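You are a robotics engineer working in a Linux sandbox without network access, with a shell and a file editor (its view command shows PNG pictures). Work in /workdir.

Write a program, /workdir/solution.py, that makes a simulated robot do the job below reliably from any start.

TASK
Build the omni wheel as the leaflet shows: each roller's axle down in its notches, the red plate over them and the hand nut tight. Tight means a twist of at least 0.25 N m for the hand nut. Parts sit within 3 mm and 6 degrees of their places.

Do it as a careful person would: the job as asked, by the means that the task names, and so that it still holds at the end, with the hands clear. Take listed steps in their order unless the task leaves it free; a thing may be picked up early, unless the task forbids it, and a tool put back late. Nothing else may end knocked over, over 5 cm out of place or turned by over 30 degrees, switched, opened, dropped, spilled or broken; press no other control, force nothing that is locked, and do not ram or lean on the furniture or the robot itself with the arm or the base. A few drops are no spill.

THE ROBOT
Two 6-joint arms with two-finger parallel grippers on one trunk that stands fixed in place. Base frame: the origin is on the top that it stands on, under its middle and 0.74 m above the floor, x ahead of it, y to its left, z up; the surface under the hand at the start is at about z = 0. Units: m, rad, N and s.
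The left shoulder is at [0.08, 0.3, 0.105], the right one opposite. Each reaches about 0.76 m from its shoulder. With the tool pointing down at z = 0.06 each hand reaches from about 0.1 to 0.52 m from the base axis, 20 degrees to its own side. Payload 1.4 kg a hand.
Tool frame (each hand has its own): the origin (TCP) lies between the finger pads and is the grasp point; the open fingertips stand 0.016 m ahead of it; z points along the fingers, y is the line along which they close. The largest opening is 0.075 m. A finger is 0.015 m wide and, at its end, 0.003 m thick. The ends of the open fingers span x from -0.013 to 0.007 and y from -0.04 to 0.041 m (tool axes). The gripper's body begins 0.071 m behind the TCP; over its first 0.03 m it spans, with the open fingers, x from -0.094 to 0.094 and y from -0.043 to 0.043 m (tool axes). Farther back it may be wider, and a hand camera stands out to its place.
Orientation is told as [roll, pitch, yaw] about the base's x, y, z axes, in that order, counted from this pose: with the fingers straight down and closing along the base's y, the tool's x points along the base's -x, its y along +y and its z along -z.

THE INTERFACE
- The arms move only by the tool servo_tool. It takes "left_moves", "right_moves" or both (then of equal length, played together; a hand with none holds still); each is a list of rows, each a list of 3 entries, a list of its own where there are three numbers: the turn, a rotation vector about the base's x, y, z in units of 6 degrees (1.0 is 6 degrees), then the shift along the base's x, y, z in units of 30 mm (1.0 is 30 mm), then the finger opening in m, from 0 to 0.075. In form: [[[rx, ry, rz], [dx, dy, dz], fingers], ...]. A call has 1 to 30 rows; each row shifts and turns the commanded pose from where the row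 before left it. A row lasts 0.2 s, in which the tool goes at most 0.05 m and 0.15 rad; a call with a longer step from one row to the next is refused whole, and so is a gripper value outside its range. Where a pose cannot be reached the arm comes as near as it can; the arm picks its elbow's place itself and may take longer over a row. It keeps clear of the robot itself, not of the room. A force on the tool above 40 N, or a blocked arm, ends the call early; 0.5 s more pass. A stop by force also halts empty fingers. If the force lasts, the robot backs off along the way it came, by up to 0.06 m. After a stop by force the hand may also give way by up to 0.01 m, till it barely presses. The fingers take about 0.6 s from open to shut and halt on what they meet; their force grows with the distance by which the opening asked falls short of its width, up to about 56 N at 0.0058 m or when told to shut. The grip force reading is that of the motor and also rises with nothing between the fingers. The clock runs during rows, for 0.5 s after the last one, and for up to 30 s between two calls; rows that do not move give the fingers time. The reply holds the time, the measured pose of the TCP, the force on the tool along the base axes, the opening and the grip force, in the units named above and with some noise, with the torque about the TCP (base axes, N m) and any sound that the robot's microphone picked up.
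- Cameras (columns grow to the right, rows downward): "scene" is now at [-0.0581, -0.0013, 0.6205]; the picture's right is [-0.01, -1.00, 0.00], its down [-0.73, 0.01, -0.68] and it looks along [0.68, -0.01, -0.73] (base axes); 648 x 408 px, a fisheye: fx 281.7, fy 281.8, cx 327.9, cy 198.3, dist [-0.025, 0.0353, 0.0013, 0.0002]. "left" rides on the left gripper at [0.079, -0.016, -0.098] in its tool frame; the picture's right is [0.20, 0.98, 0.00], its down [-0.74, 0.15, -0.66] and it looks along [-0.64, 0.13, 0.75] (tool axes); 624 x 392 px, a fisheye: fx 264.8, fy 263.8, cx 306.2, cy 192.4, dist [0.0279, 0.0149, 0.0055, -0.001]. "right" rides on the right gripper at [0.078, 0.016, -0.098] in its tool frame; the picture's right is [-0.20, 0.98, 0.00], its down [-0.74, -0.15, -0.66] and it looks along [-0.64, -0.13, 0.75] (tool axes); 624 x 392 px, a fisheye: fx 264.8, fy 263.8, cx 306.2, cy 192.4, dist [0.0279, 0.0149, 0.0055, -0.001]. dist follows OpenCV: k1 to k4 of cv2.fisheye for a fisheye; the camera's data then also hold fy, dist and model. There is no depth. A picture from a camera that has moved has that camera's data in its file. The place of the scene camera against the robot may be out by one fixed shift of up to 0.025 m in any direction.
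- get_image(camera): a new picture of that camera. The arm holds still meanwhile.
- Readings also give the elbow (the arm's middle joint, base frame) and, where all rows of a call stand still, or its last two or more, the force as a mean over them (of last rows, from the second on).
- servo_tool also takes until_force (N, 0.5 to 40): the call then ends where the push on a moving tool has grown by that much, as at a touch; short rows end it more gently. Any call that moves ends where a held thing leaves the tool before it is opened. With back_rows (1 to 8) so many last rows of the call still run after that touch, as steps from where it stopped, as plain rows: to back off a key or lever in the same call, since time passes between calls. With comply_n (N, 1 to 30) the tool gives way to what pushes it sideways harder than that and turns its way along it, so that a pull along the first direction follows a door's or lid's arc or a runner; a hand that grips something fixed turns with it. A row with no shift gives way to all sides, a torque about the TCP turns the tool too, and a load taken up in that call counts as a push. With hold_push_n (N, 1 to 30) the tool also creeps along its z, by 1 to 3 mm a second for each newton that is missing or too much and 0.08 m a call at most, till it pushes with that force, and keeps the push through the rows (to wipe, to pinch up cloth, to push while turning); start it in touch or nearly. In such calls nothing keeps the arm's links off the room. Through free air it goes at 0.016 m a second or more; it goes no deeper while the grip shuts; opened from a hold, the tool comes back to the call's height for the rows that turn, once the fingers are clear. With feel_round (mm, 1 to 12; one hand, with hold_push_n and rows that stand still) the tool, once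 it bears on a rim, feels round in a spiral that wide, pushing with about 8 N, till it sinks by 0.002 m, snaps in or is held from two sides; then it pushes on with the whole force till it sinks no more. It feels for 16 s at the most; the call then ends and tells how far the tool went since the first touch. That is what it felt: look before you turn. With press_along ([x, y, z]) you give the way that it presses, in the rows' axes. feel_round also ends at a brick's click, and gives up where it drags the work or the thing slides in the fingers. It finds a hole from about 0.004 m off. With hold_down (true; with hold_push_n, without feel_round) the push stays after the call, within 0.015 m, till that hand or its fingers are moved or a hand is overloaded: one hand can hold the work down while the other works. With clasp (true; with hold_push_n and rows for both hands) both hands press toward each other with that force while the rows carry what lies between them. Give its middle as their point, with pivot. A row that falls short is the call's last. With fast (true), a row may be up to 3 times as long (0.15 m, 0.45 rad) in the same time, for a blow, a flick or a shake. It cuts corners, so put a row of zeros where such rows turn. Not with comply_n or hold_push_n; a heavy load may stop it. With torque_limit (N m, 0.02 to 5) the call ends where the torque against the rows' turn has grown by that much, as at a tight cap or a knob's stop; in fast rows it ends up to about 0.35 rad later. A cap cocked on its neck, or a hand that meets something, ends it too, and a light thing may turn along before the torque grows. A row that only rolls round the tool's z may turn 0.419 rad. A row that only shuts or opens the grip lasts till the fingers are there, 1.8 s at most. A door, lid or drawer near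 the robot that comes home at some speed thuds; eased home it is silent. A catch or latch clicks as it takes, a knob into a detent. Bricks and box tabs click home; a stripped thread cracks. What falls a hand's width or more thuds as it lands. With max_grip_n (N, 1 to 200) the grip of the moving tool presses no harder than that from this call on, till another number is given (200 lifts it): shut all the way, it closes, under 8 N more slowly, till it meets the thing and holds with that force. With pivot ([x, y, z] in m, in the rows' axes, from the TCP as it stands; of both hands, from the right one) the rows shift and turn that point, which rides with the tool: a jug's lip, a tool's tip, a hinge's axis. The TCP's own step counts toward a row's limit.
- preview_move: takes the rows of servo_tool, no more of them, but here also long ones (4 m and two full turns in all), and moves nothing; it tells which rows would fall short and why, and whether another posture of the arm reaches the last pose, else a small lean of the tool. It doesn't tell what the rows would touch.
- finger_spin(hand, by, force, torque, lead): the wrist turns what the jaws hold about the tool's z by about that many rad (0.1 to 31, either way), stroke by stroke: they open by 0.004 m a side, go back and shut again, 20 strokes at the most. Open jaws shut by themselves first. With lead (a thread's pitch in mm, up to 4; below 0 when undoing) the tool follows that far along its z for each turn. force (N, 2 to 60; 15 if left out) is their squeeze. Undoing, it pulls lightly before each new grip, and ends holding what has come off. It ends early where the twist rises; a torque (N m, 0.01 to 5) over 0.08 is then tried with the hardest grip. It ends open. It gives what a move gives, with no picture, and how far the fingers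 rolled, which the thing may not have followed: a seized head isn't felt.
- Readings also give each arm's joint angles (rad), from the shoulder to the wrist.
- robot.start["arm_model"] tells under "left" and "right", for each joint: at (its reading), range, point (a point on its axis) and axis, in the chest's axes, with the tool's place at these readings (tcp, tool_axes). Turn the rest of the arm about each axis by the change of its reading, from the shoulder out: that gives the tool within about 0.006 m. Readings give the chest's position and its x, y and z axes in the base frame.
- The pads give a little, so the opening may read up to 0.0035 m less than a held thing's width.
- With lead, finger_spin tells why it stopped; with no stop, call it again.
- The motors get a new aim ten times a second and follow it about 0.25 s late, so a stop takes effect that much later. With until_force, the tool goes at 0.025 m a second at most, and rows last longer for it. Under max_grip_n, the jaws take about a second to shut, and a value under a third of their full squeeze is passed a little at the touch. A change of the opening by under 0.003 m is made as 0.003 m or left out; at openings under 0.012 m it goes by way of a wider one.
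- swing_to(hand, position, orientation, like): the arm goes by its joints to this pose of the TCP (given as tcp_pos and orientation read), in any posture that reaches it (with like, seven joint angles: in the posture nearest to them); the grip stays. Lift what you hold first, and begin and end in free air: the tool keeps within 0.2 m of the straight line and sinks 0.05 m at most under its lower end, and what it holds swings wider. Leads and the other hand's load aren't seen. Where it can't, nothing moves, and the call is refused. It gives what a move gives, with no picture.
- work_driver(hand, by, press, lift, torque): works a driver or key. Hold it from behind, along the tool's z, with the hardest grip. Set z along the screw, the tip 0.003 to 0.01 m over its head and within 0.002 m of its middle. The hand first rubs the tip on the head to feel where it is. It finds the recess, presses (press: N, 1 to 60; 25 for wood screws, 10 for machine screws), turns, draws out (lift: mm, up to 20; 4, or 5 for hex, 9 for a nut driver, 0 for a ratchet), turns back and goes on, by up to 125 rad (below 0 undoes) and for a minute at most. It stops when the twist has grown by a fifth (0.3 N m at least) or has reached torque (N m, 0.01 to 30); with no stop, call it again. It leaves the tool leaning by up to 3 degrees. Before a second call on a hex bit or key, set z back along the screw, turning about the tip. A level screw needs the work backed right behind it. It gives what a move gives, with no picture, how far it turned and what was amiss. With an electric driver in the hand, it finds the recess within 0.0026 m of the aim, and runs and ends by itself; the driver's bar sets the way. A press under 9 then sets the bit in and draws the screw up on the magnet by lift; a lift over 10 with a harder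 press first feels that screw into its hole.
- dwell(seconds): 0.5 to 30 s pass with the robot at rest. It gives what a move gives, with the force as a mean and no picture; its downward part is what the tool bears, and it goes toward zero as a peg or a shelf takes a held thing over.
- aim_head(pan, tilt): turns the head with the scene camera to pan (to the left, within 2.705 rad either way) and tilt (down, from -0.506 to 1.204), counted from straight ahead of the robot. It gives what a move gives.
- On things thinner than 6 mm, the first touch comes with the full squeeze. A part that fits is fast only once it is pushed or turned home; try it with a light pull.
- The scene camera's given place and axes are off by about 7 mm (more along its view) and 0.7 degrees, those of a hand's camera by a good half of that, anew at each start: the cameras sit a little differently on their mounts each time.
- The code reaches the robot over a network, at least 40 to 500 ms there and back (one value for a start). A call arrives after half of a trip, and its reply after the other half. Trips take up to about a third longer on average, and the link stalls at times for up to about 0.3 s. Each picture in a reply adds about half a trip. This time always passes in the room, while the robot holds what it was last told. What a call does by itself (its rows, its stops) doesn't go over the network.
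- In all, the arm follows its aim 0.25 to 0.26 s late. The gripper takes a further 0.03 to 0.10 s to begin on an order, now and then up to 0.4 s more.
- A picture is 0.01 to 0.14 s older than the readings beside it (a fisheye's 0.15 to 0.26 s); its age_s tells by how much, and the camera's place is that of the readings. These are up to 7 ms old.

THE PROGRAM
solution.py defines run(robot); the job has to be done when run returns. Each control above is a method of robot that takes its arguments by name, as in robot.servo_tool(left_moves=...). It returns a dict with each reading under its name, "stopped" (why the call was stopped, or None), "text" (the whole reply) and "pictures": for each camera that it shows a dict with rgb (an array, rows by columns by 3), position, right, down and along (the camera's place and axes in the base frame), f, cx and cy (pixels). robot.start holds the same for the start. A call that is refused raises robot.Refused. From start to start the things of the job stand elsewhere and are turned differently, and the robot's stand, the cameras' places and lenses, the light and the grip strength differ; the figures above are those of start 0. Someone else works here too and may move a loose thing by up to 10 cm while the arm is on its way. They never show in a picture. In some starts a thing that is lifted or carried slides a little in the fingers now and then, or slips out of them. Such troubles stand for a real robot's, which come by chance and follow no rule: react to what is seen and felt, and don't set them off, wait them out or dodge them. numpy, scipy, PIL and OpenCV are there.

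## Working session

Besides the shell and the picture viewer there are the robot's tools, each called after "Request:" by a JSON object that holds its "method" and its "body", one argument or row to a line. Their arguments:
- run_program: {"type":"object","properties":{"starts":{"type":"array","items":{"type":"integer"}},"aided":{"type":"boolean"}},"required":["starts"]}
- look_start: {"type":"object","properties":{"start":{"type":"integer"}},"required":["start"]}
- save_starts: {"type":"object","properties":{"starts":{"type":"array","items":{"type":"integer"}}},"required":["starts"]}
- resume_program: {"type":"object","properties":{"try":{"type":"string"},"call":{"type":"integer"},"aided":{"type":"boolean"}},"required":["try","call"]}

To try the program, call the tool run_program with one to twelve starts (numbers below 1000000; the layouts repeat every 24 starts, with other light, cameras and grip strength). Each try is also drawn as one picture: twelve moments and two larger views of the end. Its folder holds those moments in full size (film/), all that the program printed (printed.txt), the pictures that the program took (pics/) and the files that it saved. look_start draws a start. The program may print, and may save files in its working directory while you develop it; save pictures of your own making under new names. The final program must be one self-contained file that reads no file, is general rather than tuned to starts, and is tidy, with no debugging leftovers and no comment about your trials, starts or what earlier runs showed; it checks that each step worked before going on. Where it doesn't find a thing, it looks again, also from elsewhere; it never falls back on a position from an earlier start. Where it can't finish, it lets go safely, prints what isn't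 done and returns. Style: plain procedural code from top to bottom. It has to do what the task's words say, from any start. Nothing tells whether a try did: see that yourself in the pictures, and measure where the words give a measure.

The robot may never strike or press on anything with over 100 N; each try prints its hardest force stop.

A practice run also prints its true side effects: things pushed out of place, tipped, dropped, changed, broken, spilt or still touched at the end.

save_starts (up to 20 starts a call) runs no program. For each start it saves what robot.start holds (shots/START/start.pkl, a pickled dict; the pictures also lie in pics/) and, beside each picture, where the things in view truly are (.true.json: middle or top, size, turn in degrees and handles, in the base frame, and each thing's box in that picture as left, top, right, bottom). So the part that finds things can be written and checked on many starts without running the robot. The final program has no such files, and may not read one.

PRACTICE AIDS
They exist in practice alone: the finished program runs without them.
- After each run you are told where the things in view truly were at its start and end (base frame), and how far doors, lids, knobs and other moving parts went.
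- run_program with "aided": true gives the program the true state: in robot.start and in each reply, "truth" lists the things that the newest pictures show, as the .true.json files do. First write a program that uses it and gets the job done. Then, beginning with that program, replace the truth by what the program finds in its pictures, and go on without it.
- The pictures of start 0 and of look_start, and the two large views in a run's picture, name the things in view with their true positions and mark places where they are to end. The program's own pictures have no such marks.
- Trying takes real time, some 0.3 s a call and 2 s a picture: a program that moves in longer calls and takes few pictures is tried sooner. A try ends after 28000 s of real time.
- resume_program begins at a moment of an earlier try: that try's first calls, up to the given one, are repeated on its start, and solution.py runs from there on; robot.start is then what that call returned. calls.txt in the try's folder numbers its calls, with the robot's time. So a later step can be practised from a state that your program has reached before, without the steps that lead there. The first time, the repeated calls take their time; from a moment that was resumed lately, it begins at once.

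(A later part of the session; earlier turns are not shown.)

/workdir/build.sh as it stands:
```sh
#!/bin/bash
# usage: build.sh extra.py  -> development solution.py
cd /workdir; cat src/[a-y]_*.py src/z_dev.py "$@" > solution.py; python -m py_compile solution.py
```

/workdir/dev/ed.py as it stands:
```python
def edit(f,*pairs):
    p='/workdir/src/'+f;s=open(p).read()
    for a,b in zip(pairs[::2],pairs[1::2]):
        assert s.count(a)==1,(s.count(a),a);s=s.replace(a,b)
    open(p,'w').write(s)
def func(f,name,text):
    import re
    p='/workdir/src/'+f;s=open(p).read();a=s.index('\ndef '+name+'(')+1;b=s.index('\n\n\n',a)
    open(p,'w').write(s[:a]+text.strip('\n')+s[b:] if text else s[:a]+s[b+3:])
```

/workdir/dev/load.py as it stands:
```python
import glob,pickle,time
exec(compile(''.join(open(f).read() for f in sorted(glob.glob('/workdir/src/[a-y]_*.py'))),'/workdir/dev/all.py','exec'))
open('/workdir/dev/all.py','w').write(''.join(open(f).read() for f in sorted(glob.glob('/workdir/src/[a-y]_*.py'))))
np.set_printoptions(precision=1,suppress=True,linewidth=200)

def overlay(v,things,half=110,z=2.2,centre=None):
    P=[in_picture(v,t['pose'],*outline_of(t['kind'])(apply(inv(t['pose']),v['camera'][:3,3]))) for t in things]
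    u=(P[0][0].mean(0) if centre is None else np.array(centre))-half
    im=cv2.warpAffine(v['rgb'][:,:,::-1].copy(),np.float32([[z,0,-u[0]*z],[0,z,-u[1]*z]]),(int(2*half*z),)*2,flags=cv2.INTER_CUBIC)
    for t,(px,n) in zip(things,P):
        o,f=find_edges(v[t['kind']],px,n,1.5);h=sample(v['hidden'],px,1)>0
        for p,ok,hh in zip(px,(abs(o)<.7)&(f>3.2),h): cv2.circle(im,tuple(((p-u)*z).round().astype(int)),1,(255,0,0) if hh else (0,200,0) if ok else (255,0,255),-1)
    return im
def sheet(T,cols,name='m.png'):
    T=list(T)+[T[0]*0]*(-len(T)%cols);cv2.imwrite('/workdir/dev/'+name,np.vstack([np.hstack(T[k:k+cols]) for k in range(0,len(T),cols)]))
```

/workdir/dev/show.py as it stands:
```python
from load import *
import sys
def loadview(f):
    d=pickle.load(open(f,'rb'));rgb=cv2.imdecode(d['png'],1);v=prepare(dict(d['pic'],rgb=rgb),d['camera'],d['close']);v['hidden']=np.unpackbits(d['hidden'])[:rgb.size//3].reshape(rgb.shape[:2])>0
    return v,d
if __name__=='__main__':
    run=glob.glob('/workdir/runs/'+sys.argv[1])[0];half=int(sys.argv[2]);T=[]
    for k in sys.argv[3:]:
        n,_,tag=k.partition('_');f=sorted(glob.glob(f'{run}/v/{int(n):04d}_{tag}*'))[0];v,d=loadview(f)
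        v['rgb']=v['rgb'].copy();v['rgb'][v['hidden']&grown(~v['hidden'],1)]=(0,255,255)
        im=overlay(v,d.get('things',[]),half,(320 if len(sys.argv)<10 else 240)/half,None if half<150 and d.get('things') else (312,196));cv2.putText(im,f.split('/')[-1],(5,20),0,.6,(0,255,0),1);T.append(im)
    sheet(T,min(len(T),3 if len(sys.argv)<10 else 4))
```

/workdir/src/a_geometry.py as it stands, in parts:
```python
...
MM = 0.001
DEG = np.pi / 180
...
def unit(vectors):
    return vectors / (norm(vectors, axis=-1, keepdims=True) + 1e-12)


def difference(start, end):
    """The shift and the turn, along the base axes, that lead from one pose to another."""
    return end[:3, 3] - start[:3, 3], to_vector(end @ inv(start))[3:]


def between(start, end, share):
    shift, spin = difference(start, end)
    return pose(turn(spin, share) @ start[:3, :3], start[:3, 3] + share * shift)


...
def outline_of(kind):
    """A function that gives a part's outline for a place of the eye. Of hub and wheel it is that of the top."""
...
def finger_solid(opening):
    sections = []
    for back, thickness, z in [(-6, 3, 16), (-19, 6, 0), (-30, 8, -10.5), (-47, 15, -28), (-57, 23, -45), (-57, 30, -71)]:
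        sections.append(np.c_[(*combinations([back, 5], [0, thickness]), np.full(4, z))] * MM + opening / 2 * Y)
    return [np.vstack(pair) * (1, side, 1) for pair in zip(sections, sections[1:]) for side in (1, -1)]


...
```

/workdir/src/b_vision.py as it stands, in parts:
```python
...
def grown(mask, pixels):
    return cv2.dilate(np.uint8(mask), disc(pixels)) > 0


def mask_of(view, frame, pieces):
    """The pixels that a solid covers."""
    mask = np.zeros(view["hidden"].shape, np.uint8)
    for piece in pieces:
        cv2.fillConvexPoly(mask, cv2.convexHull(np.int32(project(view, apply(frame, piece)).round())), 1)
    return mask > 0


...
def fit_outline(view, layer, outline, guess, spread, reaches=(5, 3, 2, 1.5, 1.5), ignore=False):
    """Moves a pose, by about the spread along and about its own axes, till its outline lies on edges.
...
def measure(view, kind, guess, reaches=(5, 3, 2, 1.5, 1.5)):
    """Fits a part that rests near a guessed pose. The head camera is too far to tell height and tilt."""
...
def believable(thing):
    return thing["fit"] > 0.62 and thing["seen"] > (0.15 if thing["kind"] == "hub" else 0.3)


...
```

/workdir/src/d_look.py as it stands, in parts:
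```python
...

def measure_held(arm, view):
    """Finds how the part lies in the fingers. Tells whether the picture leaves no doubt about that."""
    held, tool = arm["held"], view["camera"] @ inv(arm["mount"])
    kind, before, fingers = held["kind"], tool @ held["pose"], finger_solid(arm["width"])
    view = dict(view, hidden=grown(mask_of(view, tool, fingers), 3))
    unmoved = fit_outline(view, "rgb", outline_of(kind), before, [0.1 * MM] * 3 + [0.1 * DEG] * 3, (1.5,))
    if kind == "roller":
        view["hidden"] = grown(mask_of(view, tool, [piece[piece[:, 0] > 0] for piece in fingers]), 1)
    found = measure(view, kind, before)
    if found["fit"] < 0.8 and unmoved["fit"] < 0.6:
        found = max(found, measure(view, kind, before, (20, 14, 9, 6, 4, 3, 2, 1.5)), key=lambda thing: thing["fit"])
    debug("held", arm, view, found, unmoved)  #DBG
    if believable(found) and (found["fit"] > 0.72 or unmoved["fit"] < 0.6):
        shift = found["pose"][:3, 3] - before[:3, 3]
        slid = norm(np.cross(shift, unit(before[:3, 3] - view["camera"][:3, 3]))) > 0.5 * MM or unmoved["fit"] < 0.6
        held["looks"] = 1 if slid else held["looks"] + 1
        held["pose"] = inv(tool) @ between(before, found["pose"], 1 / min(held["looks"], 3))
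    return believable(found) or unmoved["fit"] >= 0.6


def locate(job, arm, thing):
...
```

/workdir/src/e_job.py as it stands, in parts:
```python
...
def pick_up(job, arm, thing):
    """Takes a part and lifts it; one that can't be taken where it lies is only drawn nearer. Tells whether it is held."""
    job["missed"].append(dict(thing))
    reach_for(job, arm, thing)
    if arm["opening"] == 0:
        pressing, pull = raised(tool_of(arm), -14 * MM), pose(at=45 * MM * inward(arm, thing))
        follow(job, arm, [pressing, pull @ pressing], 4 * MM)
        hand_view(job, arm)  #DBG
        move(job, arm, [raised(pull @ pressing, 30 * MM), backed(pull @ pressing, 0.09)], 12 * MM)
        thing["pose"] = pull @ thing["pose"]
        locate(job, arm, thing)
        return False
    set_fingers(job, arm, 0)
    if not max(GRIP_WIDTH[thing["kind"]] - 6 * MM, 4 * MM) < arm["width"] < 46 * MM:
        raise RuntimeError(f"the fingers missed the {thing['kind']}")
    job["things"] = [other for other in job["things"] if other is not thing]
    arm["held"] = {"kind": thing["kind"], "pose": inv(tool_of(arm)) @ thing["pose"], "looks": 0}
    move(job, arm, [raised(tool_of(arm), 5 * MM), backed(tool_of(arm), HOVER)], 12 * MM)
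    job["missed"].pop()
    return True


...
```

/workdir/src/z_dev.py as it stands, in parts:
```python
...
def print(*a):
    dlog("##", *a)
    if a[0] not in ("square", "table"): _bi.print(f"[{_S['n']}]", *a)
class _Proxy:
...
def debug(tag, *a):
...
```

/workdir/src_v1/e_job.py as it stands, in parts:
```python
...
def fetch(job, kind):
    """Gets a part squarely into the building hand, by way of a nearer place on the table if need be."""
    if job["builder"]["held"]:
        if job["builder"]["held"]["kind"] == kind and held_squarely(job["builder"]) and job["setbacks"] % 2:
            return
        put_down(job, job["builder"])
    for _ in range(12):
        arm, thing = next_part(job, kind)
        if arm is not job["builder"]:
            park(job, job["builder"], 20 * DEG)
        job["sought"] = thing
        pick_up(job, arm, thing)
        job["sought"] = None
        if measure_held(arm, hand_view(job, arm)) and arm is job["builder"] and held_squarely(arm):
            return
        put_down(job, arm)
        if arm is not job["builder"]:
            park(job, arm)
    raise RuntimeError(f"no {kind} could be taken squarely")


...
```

```bash
cd /workdir/dev; cat > e1.py <<'E'
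from ed import *
func('d_look.py','measure_held','''
def measure_held(arm, view):
    """Finds how the part lies in the fingers. Tells whether the picture leaves no doubt about that."""
    held, tool = arm["held"], view["camera"] @ inv(arm["mount"])
    kind, before, fingers = held["kind"], tool @ held["pose"], finger_solid(arm["width"])
    view = dict(view, hidden=grown(mask_of(view, tool, fingers), 3))
    unmoved = fit_outline(view, kind, outline_of(kind), before, [0.1 * MM] * 3 + [0.1 * DEG] * 3, (1.5,))["fit"] > 0.35
    if kind == "roller":
        view["hidden"] = grown(mask_of(view, tool, [piece[piece[:, 0] > 0] for piece in fingers]), 1)
    found = measure(view, kind, before)
    if found["fit"] < 0.8 and not unmoved:
        found = max(found, measure(view, kind, before, (20, 14, 9, 6, 4, 3, 2, 1.5)), key=lambda thing: thing["fit"])
    debug("held", arm, view, found, {"fit": unmoved})  #DBG
    if believable(found) and (found["fit"] > 0.68 or not unmoved):
        shift, spin = difference(before, found["pose"])
        slid = norm(np.cross(shift, unit((before - view["camera"])[:3, 3]))) > 0.5 * MM or norm(spin) > 5 * DEG
        held["looks"] = 1 if slid else held["looks"] + 1
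        held["pose"] = inv(tool) @ between(before, found["pose"], 1 / min(held["looks"], 3))
    return believable(found) or unmoved
''')
edit('e_job.py','''    job["missed"].append(dict(thing))
    reach_for''','''    job["sought"] = thing
    reach_for''','''        thing["pose"] = pull @ thing["pose"]
''','''        job["missed"].append(dict(job.pop("sought")))
        thing["pose"] = pull @ thing["pose"]
''','''    job["missed"].pop()
''','''    del job["sought"]
''')
E
python e1.py; cd ..; ./build.sh
```

```text
(no output)
```

Request:
{"method": "run_program", "body": {
  "starts": [0,2,5,7,11,17,22],
  "aided": true
}}

```text
start 0: the program ran to its end; ended at 1340 s after 621 calls; force stops 0; side effects: none; picture: runs/022_start0/film.png
truly, at the start (base frame, m): omni wheel hub middle [0.162, -0.098, 0.026], turned 165.0 degrees; rubber roller middle [0.183, 0.206, 0.012], turned -128.0 degrees; rubber roller middle [0.078, 0.095, 0.012], turned -33.0 degrees; rubber roller middle [0.367, 0.214, 0.012], turned -145.0 degrees; rubber roller middle [0.152, 0.048, 0.012], turned 82.0 degrees; rubber roller middle [0.164, -0.229, 0.012], turned 134.0 degrees; rubber roller middle [0.28, -0.181, 0.012], turned 175.0 degrees; rubber roller middle [0.313, -0.348, 0.014], turned 168.0 degrees; rubber roller middle [0.318, -0.07, 0.012], turned 114.0 degrees; clamp plate middle [0.224, -0.514, 0.009], turned -101.0 degrees; hand nut middle [0.349, 0.025, 0.009], turned -76.0 degrees; roller rack middle [0.391, -0.314, 0.004], turned -92.0 degrees; roller rack middle [0.254, 0.115, 0.004], turned -90.0 degrees; leaflet middle [0.552, -0.008, 0.133], turned -87.0 degrees
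truly, at the end (base frame, m): omni wheel hub middle [0.169, -0.101, 0.026], turned -58.0 degrees; rubber roller middle [0.219, -0.07, 0.014], turned -58.0 degrees; rubber roller middle [0.121, -0.132, 0.014], turned 122.0 degrees; rubber roller middle [0.2, -0.15, 0.014], turned 32.0 degrees; rubber roller middle [0.183, -0.044, 0.014], turned 167.0 degrees; rubber roller middle [0.226, -0.114, 0.014], turned 77.0 degrees; rubber roller middle [0.139, -0.052, 0.014], turned 32.0 degrees; rubber roller middle [0.157, -0.157, 0.014], turned -13.0 degrees; rubber roller middle [0.113, -0.088, 0.014], turned -103.0 degrees; clamp plate middle [0.169, -0.101, 0.026], turned 32.0 degrees; hand nut middle [0.169, -0.101, 0.044], turned -131.0 degrees; roller rack middle [0.254, 0.115, 0.004], turned -90.0 degrees; roller rack middle [0.391, -0.315, 0.004], turned -92.0 degrees; leaflet middle [0.552, -0.008, 0.133], turned -87.0 degrees
[274] Setback: the hub is not where it was last seen
[278] Looking again: the hub is not where it was last seen
[286] Looking again: the hub is not where it was last seen
[295] Looking again: the hub is not where it was last seen
[320] Setback: the hub is not where it was last seen
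[324] Looking again: the hub is not where it was last seen
[332] Looking again: the hub is not where it was last seen
[338] Looking again: the hub is not where it was last seen
[344] Looking again: the hub is not where it was last seen
[350] Looking again: the hub is not where it was last seen
[356] Looking again: the hub is not where it was last seen
[358] Setback: the wheel is not to be found within reach
[362] Looking again: the hub is not where it was last seen
[370] Looking again: the hub is not where it was last seen
[376] Looking again: the hub is not where it was last seen
[382] Looking again: the hub is not where it was last seen
[388] Looking again: the hub is not where it was last seen
[394] Looking again: the hub is not where it was last seen
[396] Setback: the wheel is not to be found within reach
[400] Looking again: the hub is not where it was last seen
[408] Looking again: the hub is not where it was last seen
[414] Looking again: the hub is not where it was last seen
[420] Looking again: the hub is not where it was last seen
[426] Looking again: the hub is not where it was last seen
[432] Looking again: the hub is not where it was last seen
[434] Setback: the wheel is not to be found within reach
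[438] Looking again: the hub is not where it was last seen
[446] Looking again: the hub is not where it was last seen
[452] Looking again: the hub is not where it was last seen
[591] Setback: a pose is out of the right arm's reach
[621] The wheel is built; the nut took 0.42 N m.

start 2: the program ran to its end; ended at 940 s after 447 calls; force stops 2, the hardest at 40 N; side effects: none; picture: runs/022_start2/film.png
truly, at the start (base frame, m): omni wheel hub middle [0.251, -0.227, 0.026], turned -13.0 degrees; rubber roller middle [0.148, -0.136, 0.017], turned 82.0 degrees; rubber roller middle [0.319, -0.111, 0.012], turned -15.0 degrees; rubber roller middle [0.345, -0.014, 0.012], turned -46.0 degrees; rubber roller middle [0.396, -0.195, 0.012], turned -32.0 degrees; rubber roller middle [0.313, -0.393, 0.012], turned 103.0 degrees; rubber roller middle [0.381, -0.07, 0.012], turned 133.0 degrees; rubber roller middle [0.491, -0.179, 0.012], turned -153.0 degrees; rubber roller middle [0.41, -0.13, 0.012], turned -52.0 degrees; clamp plate middle [0.609, -0.238, 0.009], turned 42.0 degrees; hand nut middle [0.274, 0.087, 0.009], turned 158.0 degrees; roller rack middle [0.473, -0.326, 0.004], turned -45.0 degrees; leaflet middle [0.514, 0.103, 0.133], turned -42.0 degrees; roller rack middle [0.135, -0.089, 0.004], turned -16.0 degrees
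truly, at the end (base frame, m): omni wheel hub middle [0.25, -0.223, 0.026], turned 117.0 degrees; rubber roller middle [0.276, -0.274, 0.014], turned -153.0 degrees; rubber roller middle [0.198, -0.249, 0.014], turned 117.0 degrees; rubber roller middle [0.232, -0.277, 0.014], turned -18.0 degrees; rubber roller middle [0.195, -0.204, 0.014], turned 72.0 degrees; rubber roller middle [0.268, -0.167, 0.014], turned -18.0 degrees; rubber roller middle [0.302, -0.196, 0.014], turned -63.0 degrees; rubber roller middle [0.224, -0.171, 0.014], turned 27.0 degrees; rubber roller middle [0.305, -0.24, 0.014], turned 72.0 degrees; clamp plate middle [0.25, -0.222, 0.026], turned 117.0 degrees; hand nut middle [0.25, -0.223, 0.044], turned 71.0 degrees; roller rack middle [0.136, -0.089, 0.004], turned -16.0 degrees; roller rack middle [0.473, -0.326, 0.004], turned -45.0 degrees; leaflet middle [0.514, 0.103, 0.133], turned -42.0 degrees
[219] Setback: the plate is not where it was last seen
[230] Setback: the right arm was stopped: stopped in row 4 (right hand): the force on the tool passed its limit at 40 N (the readings are from after the stop); the commanded pose is now the measured one
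[243] Setback: the right arm was stopped: stopped in row 2 (right hand): the force on the tool passed its limit at 40 N (the readings are from after the stop); the commanded pose is now the measured one
[249] Looking again: the hub is not where it was last seen
[417] Setback: a pose is out of the right arm's reach
[447] The wheel is built; the nut took 0.38 N m.

start 5: the program ran to its end; ended at 1023 s after 507 calls; force stops 0; side effects: none; picture: runs/022_start5/film.png
truly, at the start (base frame, m): omni wheel hub middle [0.308, -0.277, 0.026], turned -56.0 degrees; rubber roller middle [0.486, -0.203, 0.012], turned -168.0 degrees; rubber roller middle [0.379, -0.119, 0.012], turned -126.0 degrees; rubber roller middle [0.115, -0.02, 0.012], turned -169.0 degrees; rubber roller middle [0.393, -0.201, 0.012], turned -96.0 degrees; rubber roller middle [0.417, -0.434, 0.012], turned -106.0 degrees; rubber roller middle [0.585, -0.278, 0.012], turned -65.0 degrees; rubber roller middle [0.777, -0.349, 0.012], turned -167.0 degrees; rubber roller middle [0.521, -0.509, 0.012], turned -134.0 degrees; clamp plate middle [0.626, -0.596, 0.009], turned -49.0 degrees; hand nut middle [0.261, 0.122, 0.009], turned 161.0 degrees; roller rack middle [0.508, -0.361, 0.004], turned -45.0 degrees; leaflet middle [0.626, -0.05, 0.133], turned -37.0 degrees; roller rack middle [0.204, -0.057, 0.004], turned -45.0 degrees
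truly, at the end (base frame, m): omni wheel hub middle [0.31, -0.283, 0.026], turned 74.0 degrees; rubber roller middle [0.26, -0.31, 0.014], turned -61.0 degrees; rubber roller middle [0.326, -0.227, 0.014], turned -16.0 degrees; rubber roller middle [0.254, -0.266, 0.014], turned -106.0 degrees; rubber roller middle [0.282, -0.232, 0.014], turned 29.0 degrees; rubber roller middle [0.338, -0.333, 0.014], turned 29.0 degrees; rubber roller middle [0.366, -0.298, 0.014], turned 74.0 degrees; rubber roller middle [0.294, -0.338, 0.014], turned -16.0 degrees; rubber roller middle [0.361, -0.254, 0.014], turned -61.0 degrees; clamp plate middle [0.31, -0.282, 0.026], turned 74.0 degrees; hand nut middle [0.31, -0.283, 0.044], turned -130.0 degrees; roller rack middle [0.508, -0.361, 0.004], turned -45.0 degrees; roller rack middle [0.204, -0.057, 0.004], turned -45.0 degrees; leaflet middle [0.626, -0.05, 0.133], turned -37.0 degrees
[477] Setback: a pose is out of the right arm's reach
[507] The wheel is built; the nut took 0.42 N m.

start 7: the program ran to its end; ended at 1794 s after 768 calls; force stops 0; side effects: none; picture: runs/022_start7/film.png
truly, at the start (base frame, m): omni wheel hub middle [0.312, -0.253, 0.026], turned 136.0 degrees; rubber roller middle [0.112, -0.081, 0.017], turned -133.0 degrees; rubber roller middle [0.197, -0.031, 0.012], turned -19.0 degrees; rubber roller middle [0.256, -0.392, 0.012], turned -57.0 degrees; rubber roller middle [0.282, -0.125, 0.012], turned 61.0 degrees; rubber roller middle [0.553, -0.437, 0.012], turned -159.0 degrees; rubber roller middle [0.184, -0.488, 0.012], turned -19.0 degrees; rubber roller middle [0.49, -0.309, 0.012], turned 32.0 degrees; rubber roller middle [0.601, -0.536, 0.012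], turned 13.0 degrees; clamp plate middle [0.453, -0.58, 0.009], turned 125.0 degrees; hand nut middle [0.15, -0.256, 0.009], turned 84.0 degrees; leaflet middle [0.363, -0.004, 0.133], turned -45.0 degrees; roller rack middle [0.402, -0.397, 0.004], turned -45.0 degrees; roller rack middle [0.098, -0.093, 0.004], turned -45.0 degrees
truly, at the end (base frame, m): omni wheel hub middle [0.31, -0.254, 0.026], turned 136.0 degrees; rubber roller middle [0.269, -0.214, 0.014], turned -134.0 degrees; rubber roller middle [0.253, -0.255, 0.014], turned -89.0 degrees; rubber roller middle [0.271, -0.296, 0.014], turned -44.0 degrees; rubber roller middle [0.312, -0.312, 0.014], turned 1.0 degrees; rubber roller middle [0.309, -0.196, 0.014], turned -179.0 degrees; rubber roller middle [0.351, -0.212, 0.014], turned -43.0 degrees; rubber roller middle [0.352, -0.294, 0.014], turned 46.0 degrees; rubber roller middle [0.368, -0.253, 0.014], turned 91.0 degrees; clamp plate middle [0.31, -0.254, 0.026], turned -134.0 degrees; hand nut middle [0.15, -0.256, 0.009], turned 84.0 degrees; roller rack middle [0.402, -0.397, 0.004], turned -45.0 degrees
[325] Setback: the nut is not where it was last seen
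[334] Looking again: the wheel is not where it was last seen
[352] Setback: the nut is not where it was last seen
[364] Setback: the nut is not where it was last seen
[373] Looking again: the wheel is not where it was last seen
[382] Looking again: the wheel is not where it was last seen
[392] Looking again: the wheel is not where it was last seen
[401] Looking again: the wheel is not where it was last seen
[424] Setback: the nut is not where it was last seen
[442] Setback: the nut is not where it was last seen
[450] Looking again: the wheel is not where it was last seen
[474] Setback: the nut is not where it was last seen
[490] Setback: the left arm finds no free way
[497] Looking again: the wheel is not where it was last seen
[516] Setback: the nut is not where it was last seen
[525] Looking again: the wheel is not where it was last seen
[542] Setback: the left arm finds no free way
[563] Setback: the nut is not where it was last seen
[579] Setback: the nut is not where it was last seen
[587] Looking again: the wheel is not where it was last seen
[596] Looking again: the wheel is not where it was last seen
[605] Looking again: the wheel is not where it was last seen
[614] Looking again: the wheel is not where it was last seen
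[623] Looking again: the wheel is not where it was last seen
[647] Setback: the nut is not where it was last seen
[652] Looking again: the wheel is not where it was last seen
[676] Setback: the nut is not where it was last seen
[684] Looking again: the wheel is not where it was last seen
[693] Looking again: the wheel is not where it was last seen
[703] Looking again: the wheel is not where it was last seen
[712] Looking again: the wheel is not where it was last seen
[735] Setback: the nut is not where it was last seen
[744] Looking again: the wheel is not where it was last seen
[767] Setback: the nut is not where it was last seen
[768] Not done: the hand nut is not tight.

start 11: the program ran to its end; ended at 935 s after 422 calls; force stops 0; side effects: none; picture: runs/022_start11/film.png
truly, at the start (base frame, m): omni wheel hub middle [0.325, -0.243, 0.026], turned -56.0 degrees; rubber roller middle [0.092, 0.089, 0.012], turned 169.0 degrees; rubber roller middle [0.292, -0.057, 0.012], turned 2.0 degrees; rubber roller middle [0.226, 0.101, 0.012], turned 82.0 degrees; rubber roller middle [0.271, -0.122, 0.012], turned -26.0 degrees; rubber roller middle [0.213, -0.278, 0.012], turned 140.0 degrees; rubber roller middle [0.379, -0.354, 0.012], turned -155.0 degrees; rubber roller middle [0.419, -0.235, 0.012], turned -103.0 degrees; rubber roller middle [0.561, -0.483, 0.012], turned -107.0 degrees; clamp plate middle [0.687, -0.568, 0.009], turned 24.0 degrees; hand nut middle [0.237, 0.002, 0.009], turned 114.0 degrees; roller rack middle [0.491, -0.316, 0.004], turned -49.0 degrees; leaflet middle [0.505, -0.03, 0.133], turned -50.0 degrees; roller rack middle [0.169, -0.093, 0.004], turned -45.0 degrees
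truly, at the end (base frame, m): omni wheel hub middle [0.341, -0.259, 0.026], turned 170.0 degrees; rubber roller middle [0.308, -0.212, 0.014], turned 35.0 degrees; rubber roller middle [0.398, -0.269, 0.014], turned -100.0 degrees; rubber roller middle [0.389, -0.226, 0.014], turned -55.0 degrees; rubber roller middle [0.375, -0.307, 0.014], turned -145.0 degrees; rubber roller middle [0.351, -0.202, 0.014], turned -10.0 degrees; rubber roller middle [0.284, -0.249, 0.014], turned 80.0 degrees; rubber roller middle [0.294, -0.292, 0.014], turned 125.0 degrees; rubber roller middle [0.331, -0.316, 0.014], turned -10.0 degrees; clamp plate middle [0.341, -0.259, 0.026], turned -100.0 degrees; hand nut middle [0.341, -0.259, 0.044], turned -34.0 degrees; roller rack middle [0.491, -0.316, 0.004], turned -49.0 degrees; roller rack middle [0.169, -0.093, 0.004], turned -45.0 degrees; leaflet middle [0.504, -0.03, 0.133], turned -50.0 degrees
[422] The wheel is built; the nut took 0.45 N m.

start 17: the program ran to its end; ended at 1800 s after 638 calls; force stops 1, the hardest at 40 N; side effects: none; picture: runs/022_start17/film.png
truly, at the start (base frame, m): omni wheel hub middle [0.315, -0.218, 0.026], turned -135.0 degrees; rubber roller middle [0.303, 0.021, 0.012], turned 145.0 degrees; rubber roller middle [0.345, -0.075, 0.012], turned -8.0 degrees; rubber roller middle [0.332, -0.355, 0.012], turned -142.0 degrees; rubber roller middle [0.406, -0.304, 0.012], turned -81.0 degrees; rubber roller middle [0.471, -0.243, 0.012], turned -130.0 degrees; rubber roller middle [0.564, -0.567, 0.012], turned -91.0 degrees; rubber roller middle [0.665, -0.632, 0.012], turned 57.0 degrees; rubber roller middle [0.679, -0.448, 0.012], turned -165.0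 degrees; clamp plate middle [0.419, -0.601, 0.009], turned 67.0 degrees; hand nut middle [0.217, -0.31, 0.009], turned 91.0 degrees; leaflet middle [0.579, -0.092, 0.133], turned -49.0 degrees; roller rack middle [0.473, -0.397, 0.004], turned -45.0 degrees; roller rack middle [0.169, -0.093, 0.004], turned -45.0 degrees
truly, at the end (base frame, m): omni wheel hub middle [0.319, -0.223, 0.026], turned -161.0 degrees; rubber roller middle [0.293, -0.274, 0.014], turned 154.0 degrees; rubber roller middle [0.344, -0.171, 0.014], turned -26.0 degrees; rubber roller middle [0.337, -0.278, 0.014], turned -161.0 degrees; rubber roller middle [0.267, -0.197, 0.014], turned 64.0 degrees; rubber roller middle [0.371, -0.248, 0.014], turned -116.0 degrees; rubber roller middle [0.564, -0.567, 0.012], turned -91.0 degrees; rubber roller middle [0.665, -0.632, 0.012], turned 57.0 degrees; rubber roller middle [0.374, -0.204, 0.014], turned -71.0 degrees; clamp plate middle [0.419, -0.601, 0.009], turned 67.0 degrees; hand nut middle [0.217, -0.31, 0.009], turned 91.0 degrees; roller rack middle [0.169, -0.093, 0.004], turned -45.0 degrees; roller rack middle [0.473, -0.397, 0.004], turned -45.0 degrees; leaflet middle [0.58, -0.092, 0.133], turned -49.0 degrees
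ng again: the hub is not where it was last seen
[414] Looking again: the hub is not where it was last seen
[422] Looking again: the hub is not where it was last seen
[422] Setback: the left arm finds no free way
[426] Looking again: the hub is not where it was last seen
[432] Looking again: the hub is not where it was last seen
[432] Setback: the left arm finds no free way
[436] Looking again: the hub is not where it was last seen
[442] Looking again: the hub is not where it was last seen
[450] Looking again: the hub is not where it was last seen
[457] Looking again: the hub is not where it was last seen
[464] Looking again: the hub is not where it was last seen
[470] Looking again: the hub is not where it was last seen
[473] Setback: the wheel is not to be found within reach
[478] Looking again: the hub is not where it was last seen
[485] Looking again: the hub is not where it was last seen
[493] Looking again: the hub is not where it was last seen
[500] Looking again: the hub is not where it was last seen
[507] Looking again: the hub is not where it was last seen
[513] Looking again: the hub is not where it was last seen
[516] Setback: the wheel is not to be found within reach
[521] Looking again: the hub is not where it was last seen
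[528] Looking again: the hub is not where it was last seen
[536] Looking again: the hub is not where it was last seen
[543] Looking again: the hub is not where it was last seen
[550] Looking again: the hub is not where it was last seen
[556] Looking again: the hub is not where it was last seen
[559] Setback: the wheel is not to be found within reach
[564] Looking again: the hub is not where it was last seen
[571] Looking again: the hub is not where it was last seen
[579] Looking again: the hub is not where it was last seen
[579] Setback: the left arm finds no free way
[583] Looking again: the hub is not where it was last seen
[589] Looking again: the hub is not where it was last seen
[593] Setback: the left arm finds no free way
[599] Looking again: the hub is not where it was last seen
[606] Looking again: the hub is not where it was last seen
[614] Looking again: the hub is not where it was last seen
[621] Looking again: the hub is not where it was last seen
[628] Looking again: the hub is not where it was last seen
[634] Looking again: the hub is not where it was last seen
[638] Setback: the wheel is not to be found within reach
[638] Not done: 2 rollers are not seated, the plate is not on and the hand nut is not tight.

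start 22: the program ran to its end; ended at 2112 s after 849 calls; force stops 0; side effects: none; picture: runs/022_start22/film.png
truly, at the start (base frame, m): omni wheel hub middle [0.259, -0.13, 0.026], turned -93.0 degrees; rubber roller middle [0.121, -0.117, 0.012], turned -74.0 degrees; rubber roller middle [0.317, 0.267, 0.012], turned -154.0 degrees; rubber roller middle [0.378, 0.089, 0.012], turned 62.0 degrees; rubber roller middle [0.123, 0.131, 0.012], turned -177.0 degrees; rubber roller middle [0.37, -0.222, 0.012], turned -46.0 degrees; rubber roller middle [0.32, -0.434, 0.012], turned -121.0 degrees; rubber roller middle [0.374, -0.35, 0.012], turned 170.0 degrees; rubber roller middle [0.151, -0.236, 0.012], turned -121.0 degrees; clamp plate middle [0.106, -0.46, 0.009], turned -3.0 degrees; hand nut middle [0.358, 0.044, 0.009], turned -154.0 degrees; roller rack middle [0.254, -0.315, 0.004], turned -90.0 degrees; leaflet middle [0.515, -0.067, 0.133], turned -88.0 degrees; roller rack middle [0.237, 0.088, 0.004], turned -75.0 degrees
truly, at the end (base frame, m): omni wheel hub middle [0.24, -0.119, 0.026], turned -92.0 degrees; rubber roller middle [0.182, -0.117, 0.014], turned -92.0 degrees; rubber roller middle [0.298, -0.122, 0.014], turned -92.0 degrees; rubber roller middle [0.201, -0.077, 0.014], turned 43.0 degrees; rubber roller middle [0.283, -0.08, 0.014], turned 133.0 degrees; rubber roller middle [0.355, -0.358, 0.012], turned -1.0 degrees; rubber roller middle [0.198, -0.159, 0.014], turned -47.0 degrees; rubber roller middle [0.238, -0.177, 0.014], turned 178.0 degrees; rubber roller middle [0.28, -0.161, 0.014], turned 43.0 degrees; clamp plate middle [0.28, -0.208, 0.025], turned 45.0 degrees; hand nut middle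 [0.358, 0.044, 0.009], turned -154.0 degrees; roller rack middle [0.232, -0.318, 0.004], turned -90.0 degrees; roller rack middle [0.237, 0.088, 0.004], turned -75.0 degrees; leaflet middle [0.515, -0.067, 0.133], turned -88.0 degrees
[634] Looking again: the hub is not where it was last seen
[640] Looking again: the hub is not where it was last seen
[646] Looking again: the hub is not where it was last seen
[652] Looking again: the hub is not where it was last seen
[658] Looking again: the hub is not where it was last seen
[660] Setback: the wheel is not to be found within reach
[665] Looking again: the hub is not where it was last seen
[671] Looking again: the hub is not where it was last seen
[677] Looking again: the hub is not where it was last seen
[683] Looking again: the hub is not where it was last seen
[689] Looking again: the hub is not where it was last seen
[695] Looking again: the hub is not where it was last seen
[697] Setback: the wheel is not to be found within reach
[702] Looking again: the hub is not where it was last seen
[708] Looking again: the hub is not where it was last seen
[714] Looking again: the hub is not where it was last seen
[720] Looking again: the hub is not where it was last seen
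[726] Looking again: the hub is not where it was last seen
[732] Looking again: the hub is not where it was last seen
[734] Setback: the wheel is not to be found within reach
[739] Looking again: the hub is not where it was last seen
[745] Looking again: the hub is not where it was last seen
[751] Looking again: the hub is not where it was last seen
[757] Looking again: the hub is not where it was last seen
[763] Looking again: the hub is not where it was last seen
[769] Looking again: the hub is not where it was last seen
[771] Setback: the wheel is not to be found within reach
[775] Looking again: the hub is not where it was last seen
[781] Looking again: the hub is not where it was last seen
[787] Looking again: the hub is not where it was last seen
[793] Looking again: the hub is not where it was last seen
[799] Looking again: the hub is not where it was last seen
[805] Looking again: the hub is not where it was last seen
[807] Setback: the wheel is not to be found within reach
[812] Looking again: the hub is not where it was last seen
[818] Looking again: the hub is not where it was last seen
[824] Looking again: the hub is not where it was last seen
[830] Looking again: the hub is not where it was last seen
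[836] Looking again: the hub is not where it was last seen
[842] Looking again: the hub is not where it was last seen
[844] Setback: the wheel is not to be found within reach
[849] Not done: 1 rollers are not seated, the plate is not on and the hand nut is not tight.
```

```bash
cd /workdir/dev; sed -i 's/if a\[0\] not in ("square", "table"): _bi.print/if a[0] not in ("square", "table", "Looking again:", "Setback:"): _bi.print/' ../src/z_dev.py; for s in 17 22; do grep '## [SL]' ../runs/022_start$s/dbg.txt | head -8; done; cat > multi.py <<'E'
from show import *
T=[]
for a in sys.argv[1:]:
    r,n=a.split(':');n,_,tag=n.partition('_');run=glob.glob(f'/workdir/runs/{r.replace("s","_start")}')[0]
    fs=sorted(glob.glob(f'{run}/v/*_{tag}*'));f=[x for x in fs if int(x.split('/')[-1][:4])<=int(n)][-1];v,d=loadview(f)
    im=overlay(v,d.get('things',[]),312,1,(312,312))[:392];cv2.putText(im,r+' '+f.split('/')[-1],(5,20),0,.6,(0,255,0),2);T.append(im)
sheet(T,min(len(T),3 if len(T)!=4 else 2))
E
n17=$(grep -m1 '## [SL].*hub is not' ../runs/022_start17/dbg.txt | cut -d']' -f1 | tr -dc 0-9); n22=$(grep -m1 '## [SL].*hub is not' ../runs/022_start22/dbg.txt | cut -d']' -f1 | tr -dc 0-9); python multi.py 022s0:274 022s0:324 022s2:219 022s2:249 022s7:325 022s7:373 022s17:$n17 022s17:500 022s22:$n22
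```

```text
[84] ## Setback: the roller could not be lined up with its place
[205] ## Setback: the right arm was stopped: stopped in row 7 (right hand): the held thing left the tool; the commanded pose is now the measured one
[214] ## Looking again: the hub is not where it was last seen
[236] ## Setback: the right arm was stopped: stopped in row 6 (right hand): the held thing left the tool; the commanded pose is now the measured one
[272] ## Setback: the roller is not where it was last seen
[307] ## Setback: the roller is not where it was last seen
[360] ## Setback: the roller is not where it was last seen
[365] ## Looking again: the hub is not where it was last seen
[323] ## Setback: the right arm was stopped: stopped in row 16 (right hand): the held thing left the tool; the commanded pose is now the measured one
[342] ## Setback: the right arm was stopped: stopped in row 10 (right hand): the held thing left the tool; the commanded pose is now the measured one
[366] ## Setback: the right arm was stopped: stopped in row 6 (right hand): the held thing left the tool; the commanded pose is now the measured one
[410] ## Setback: no loose roller is to be found within reach
[472] ## Setback: the right arm fell short by 13 mm
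[478] ## Looking again: the hub is not where it was last seen
[486] ## Looking again: the hub is not where it was last seen
[492] ## Looking again: the hub is not where it was last seen
```

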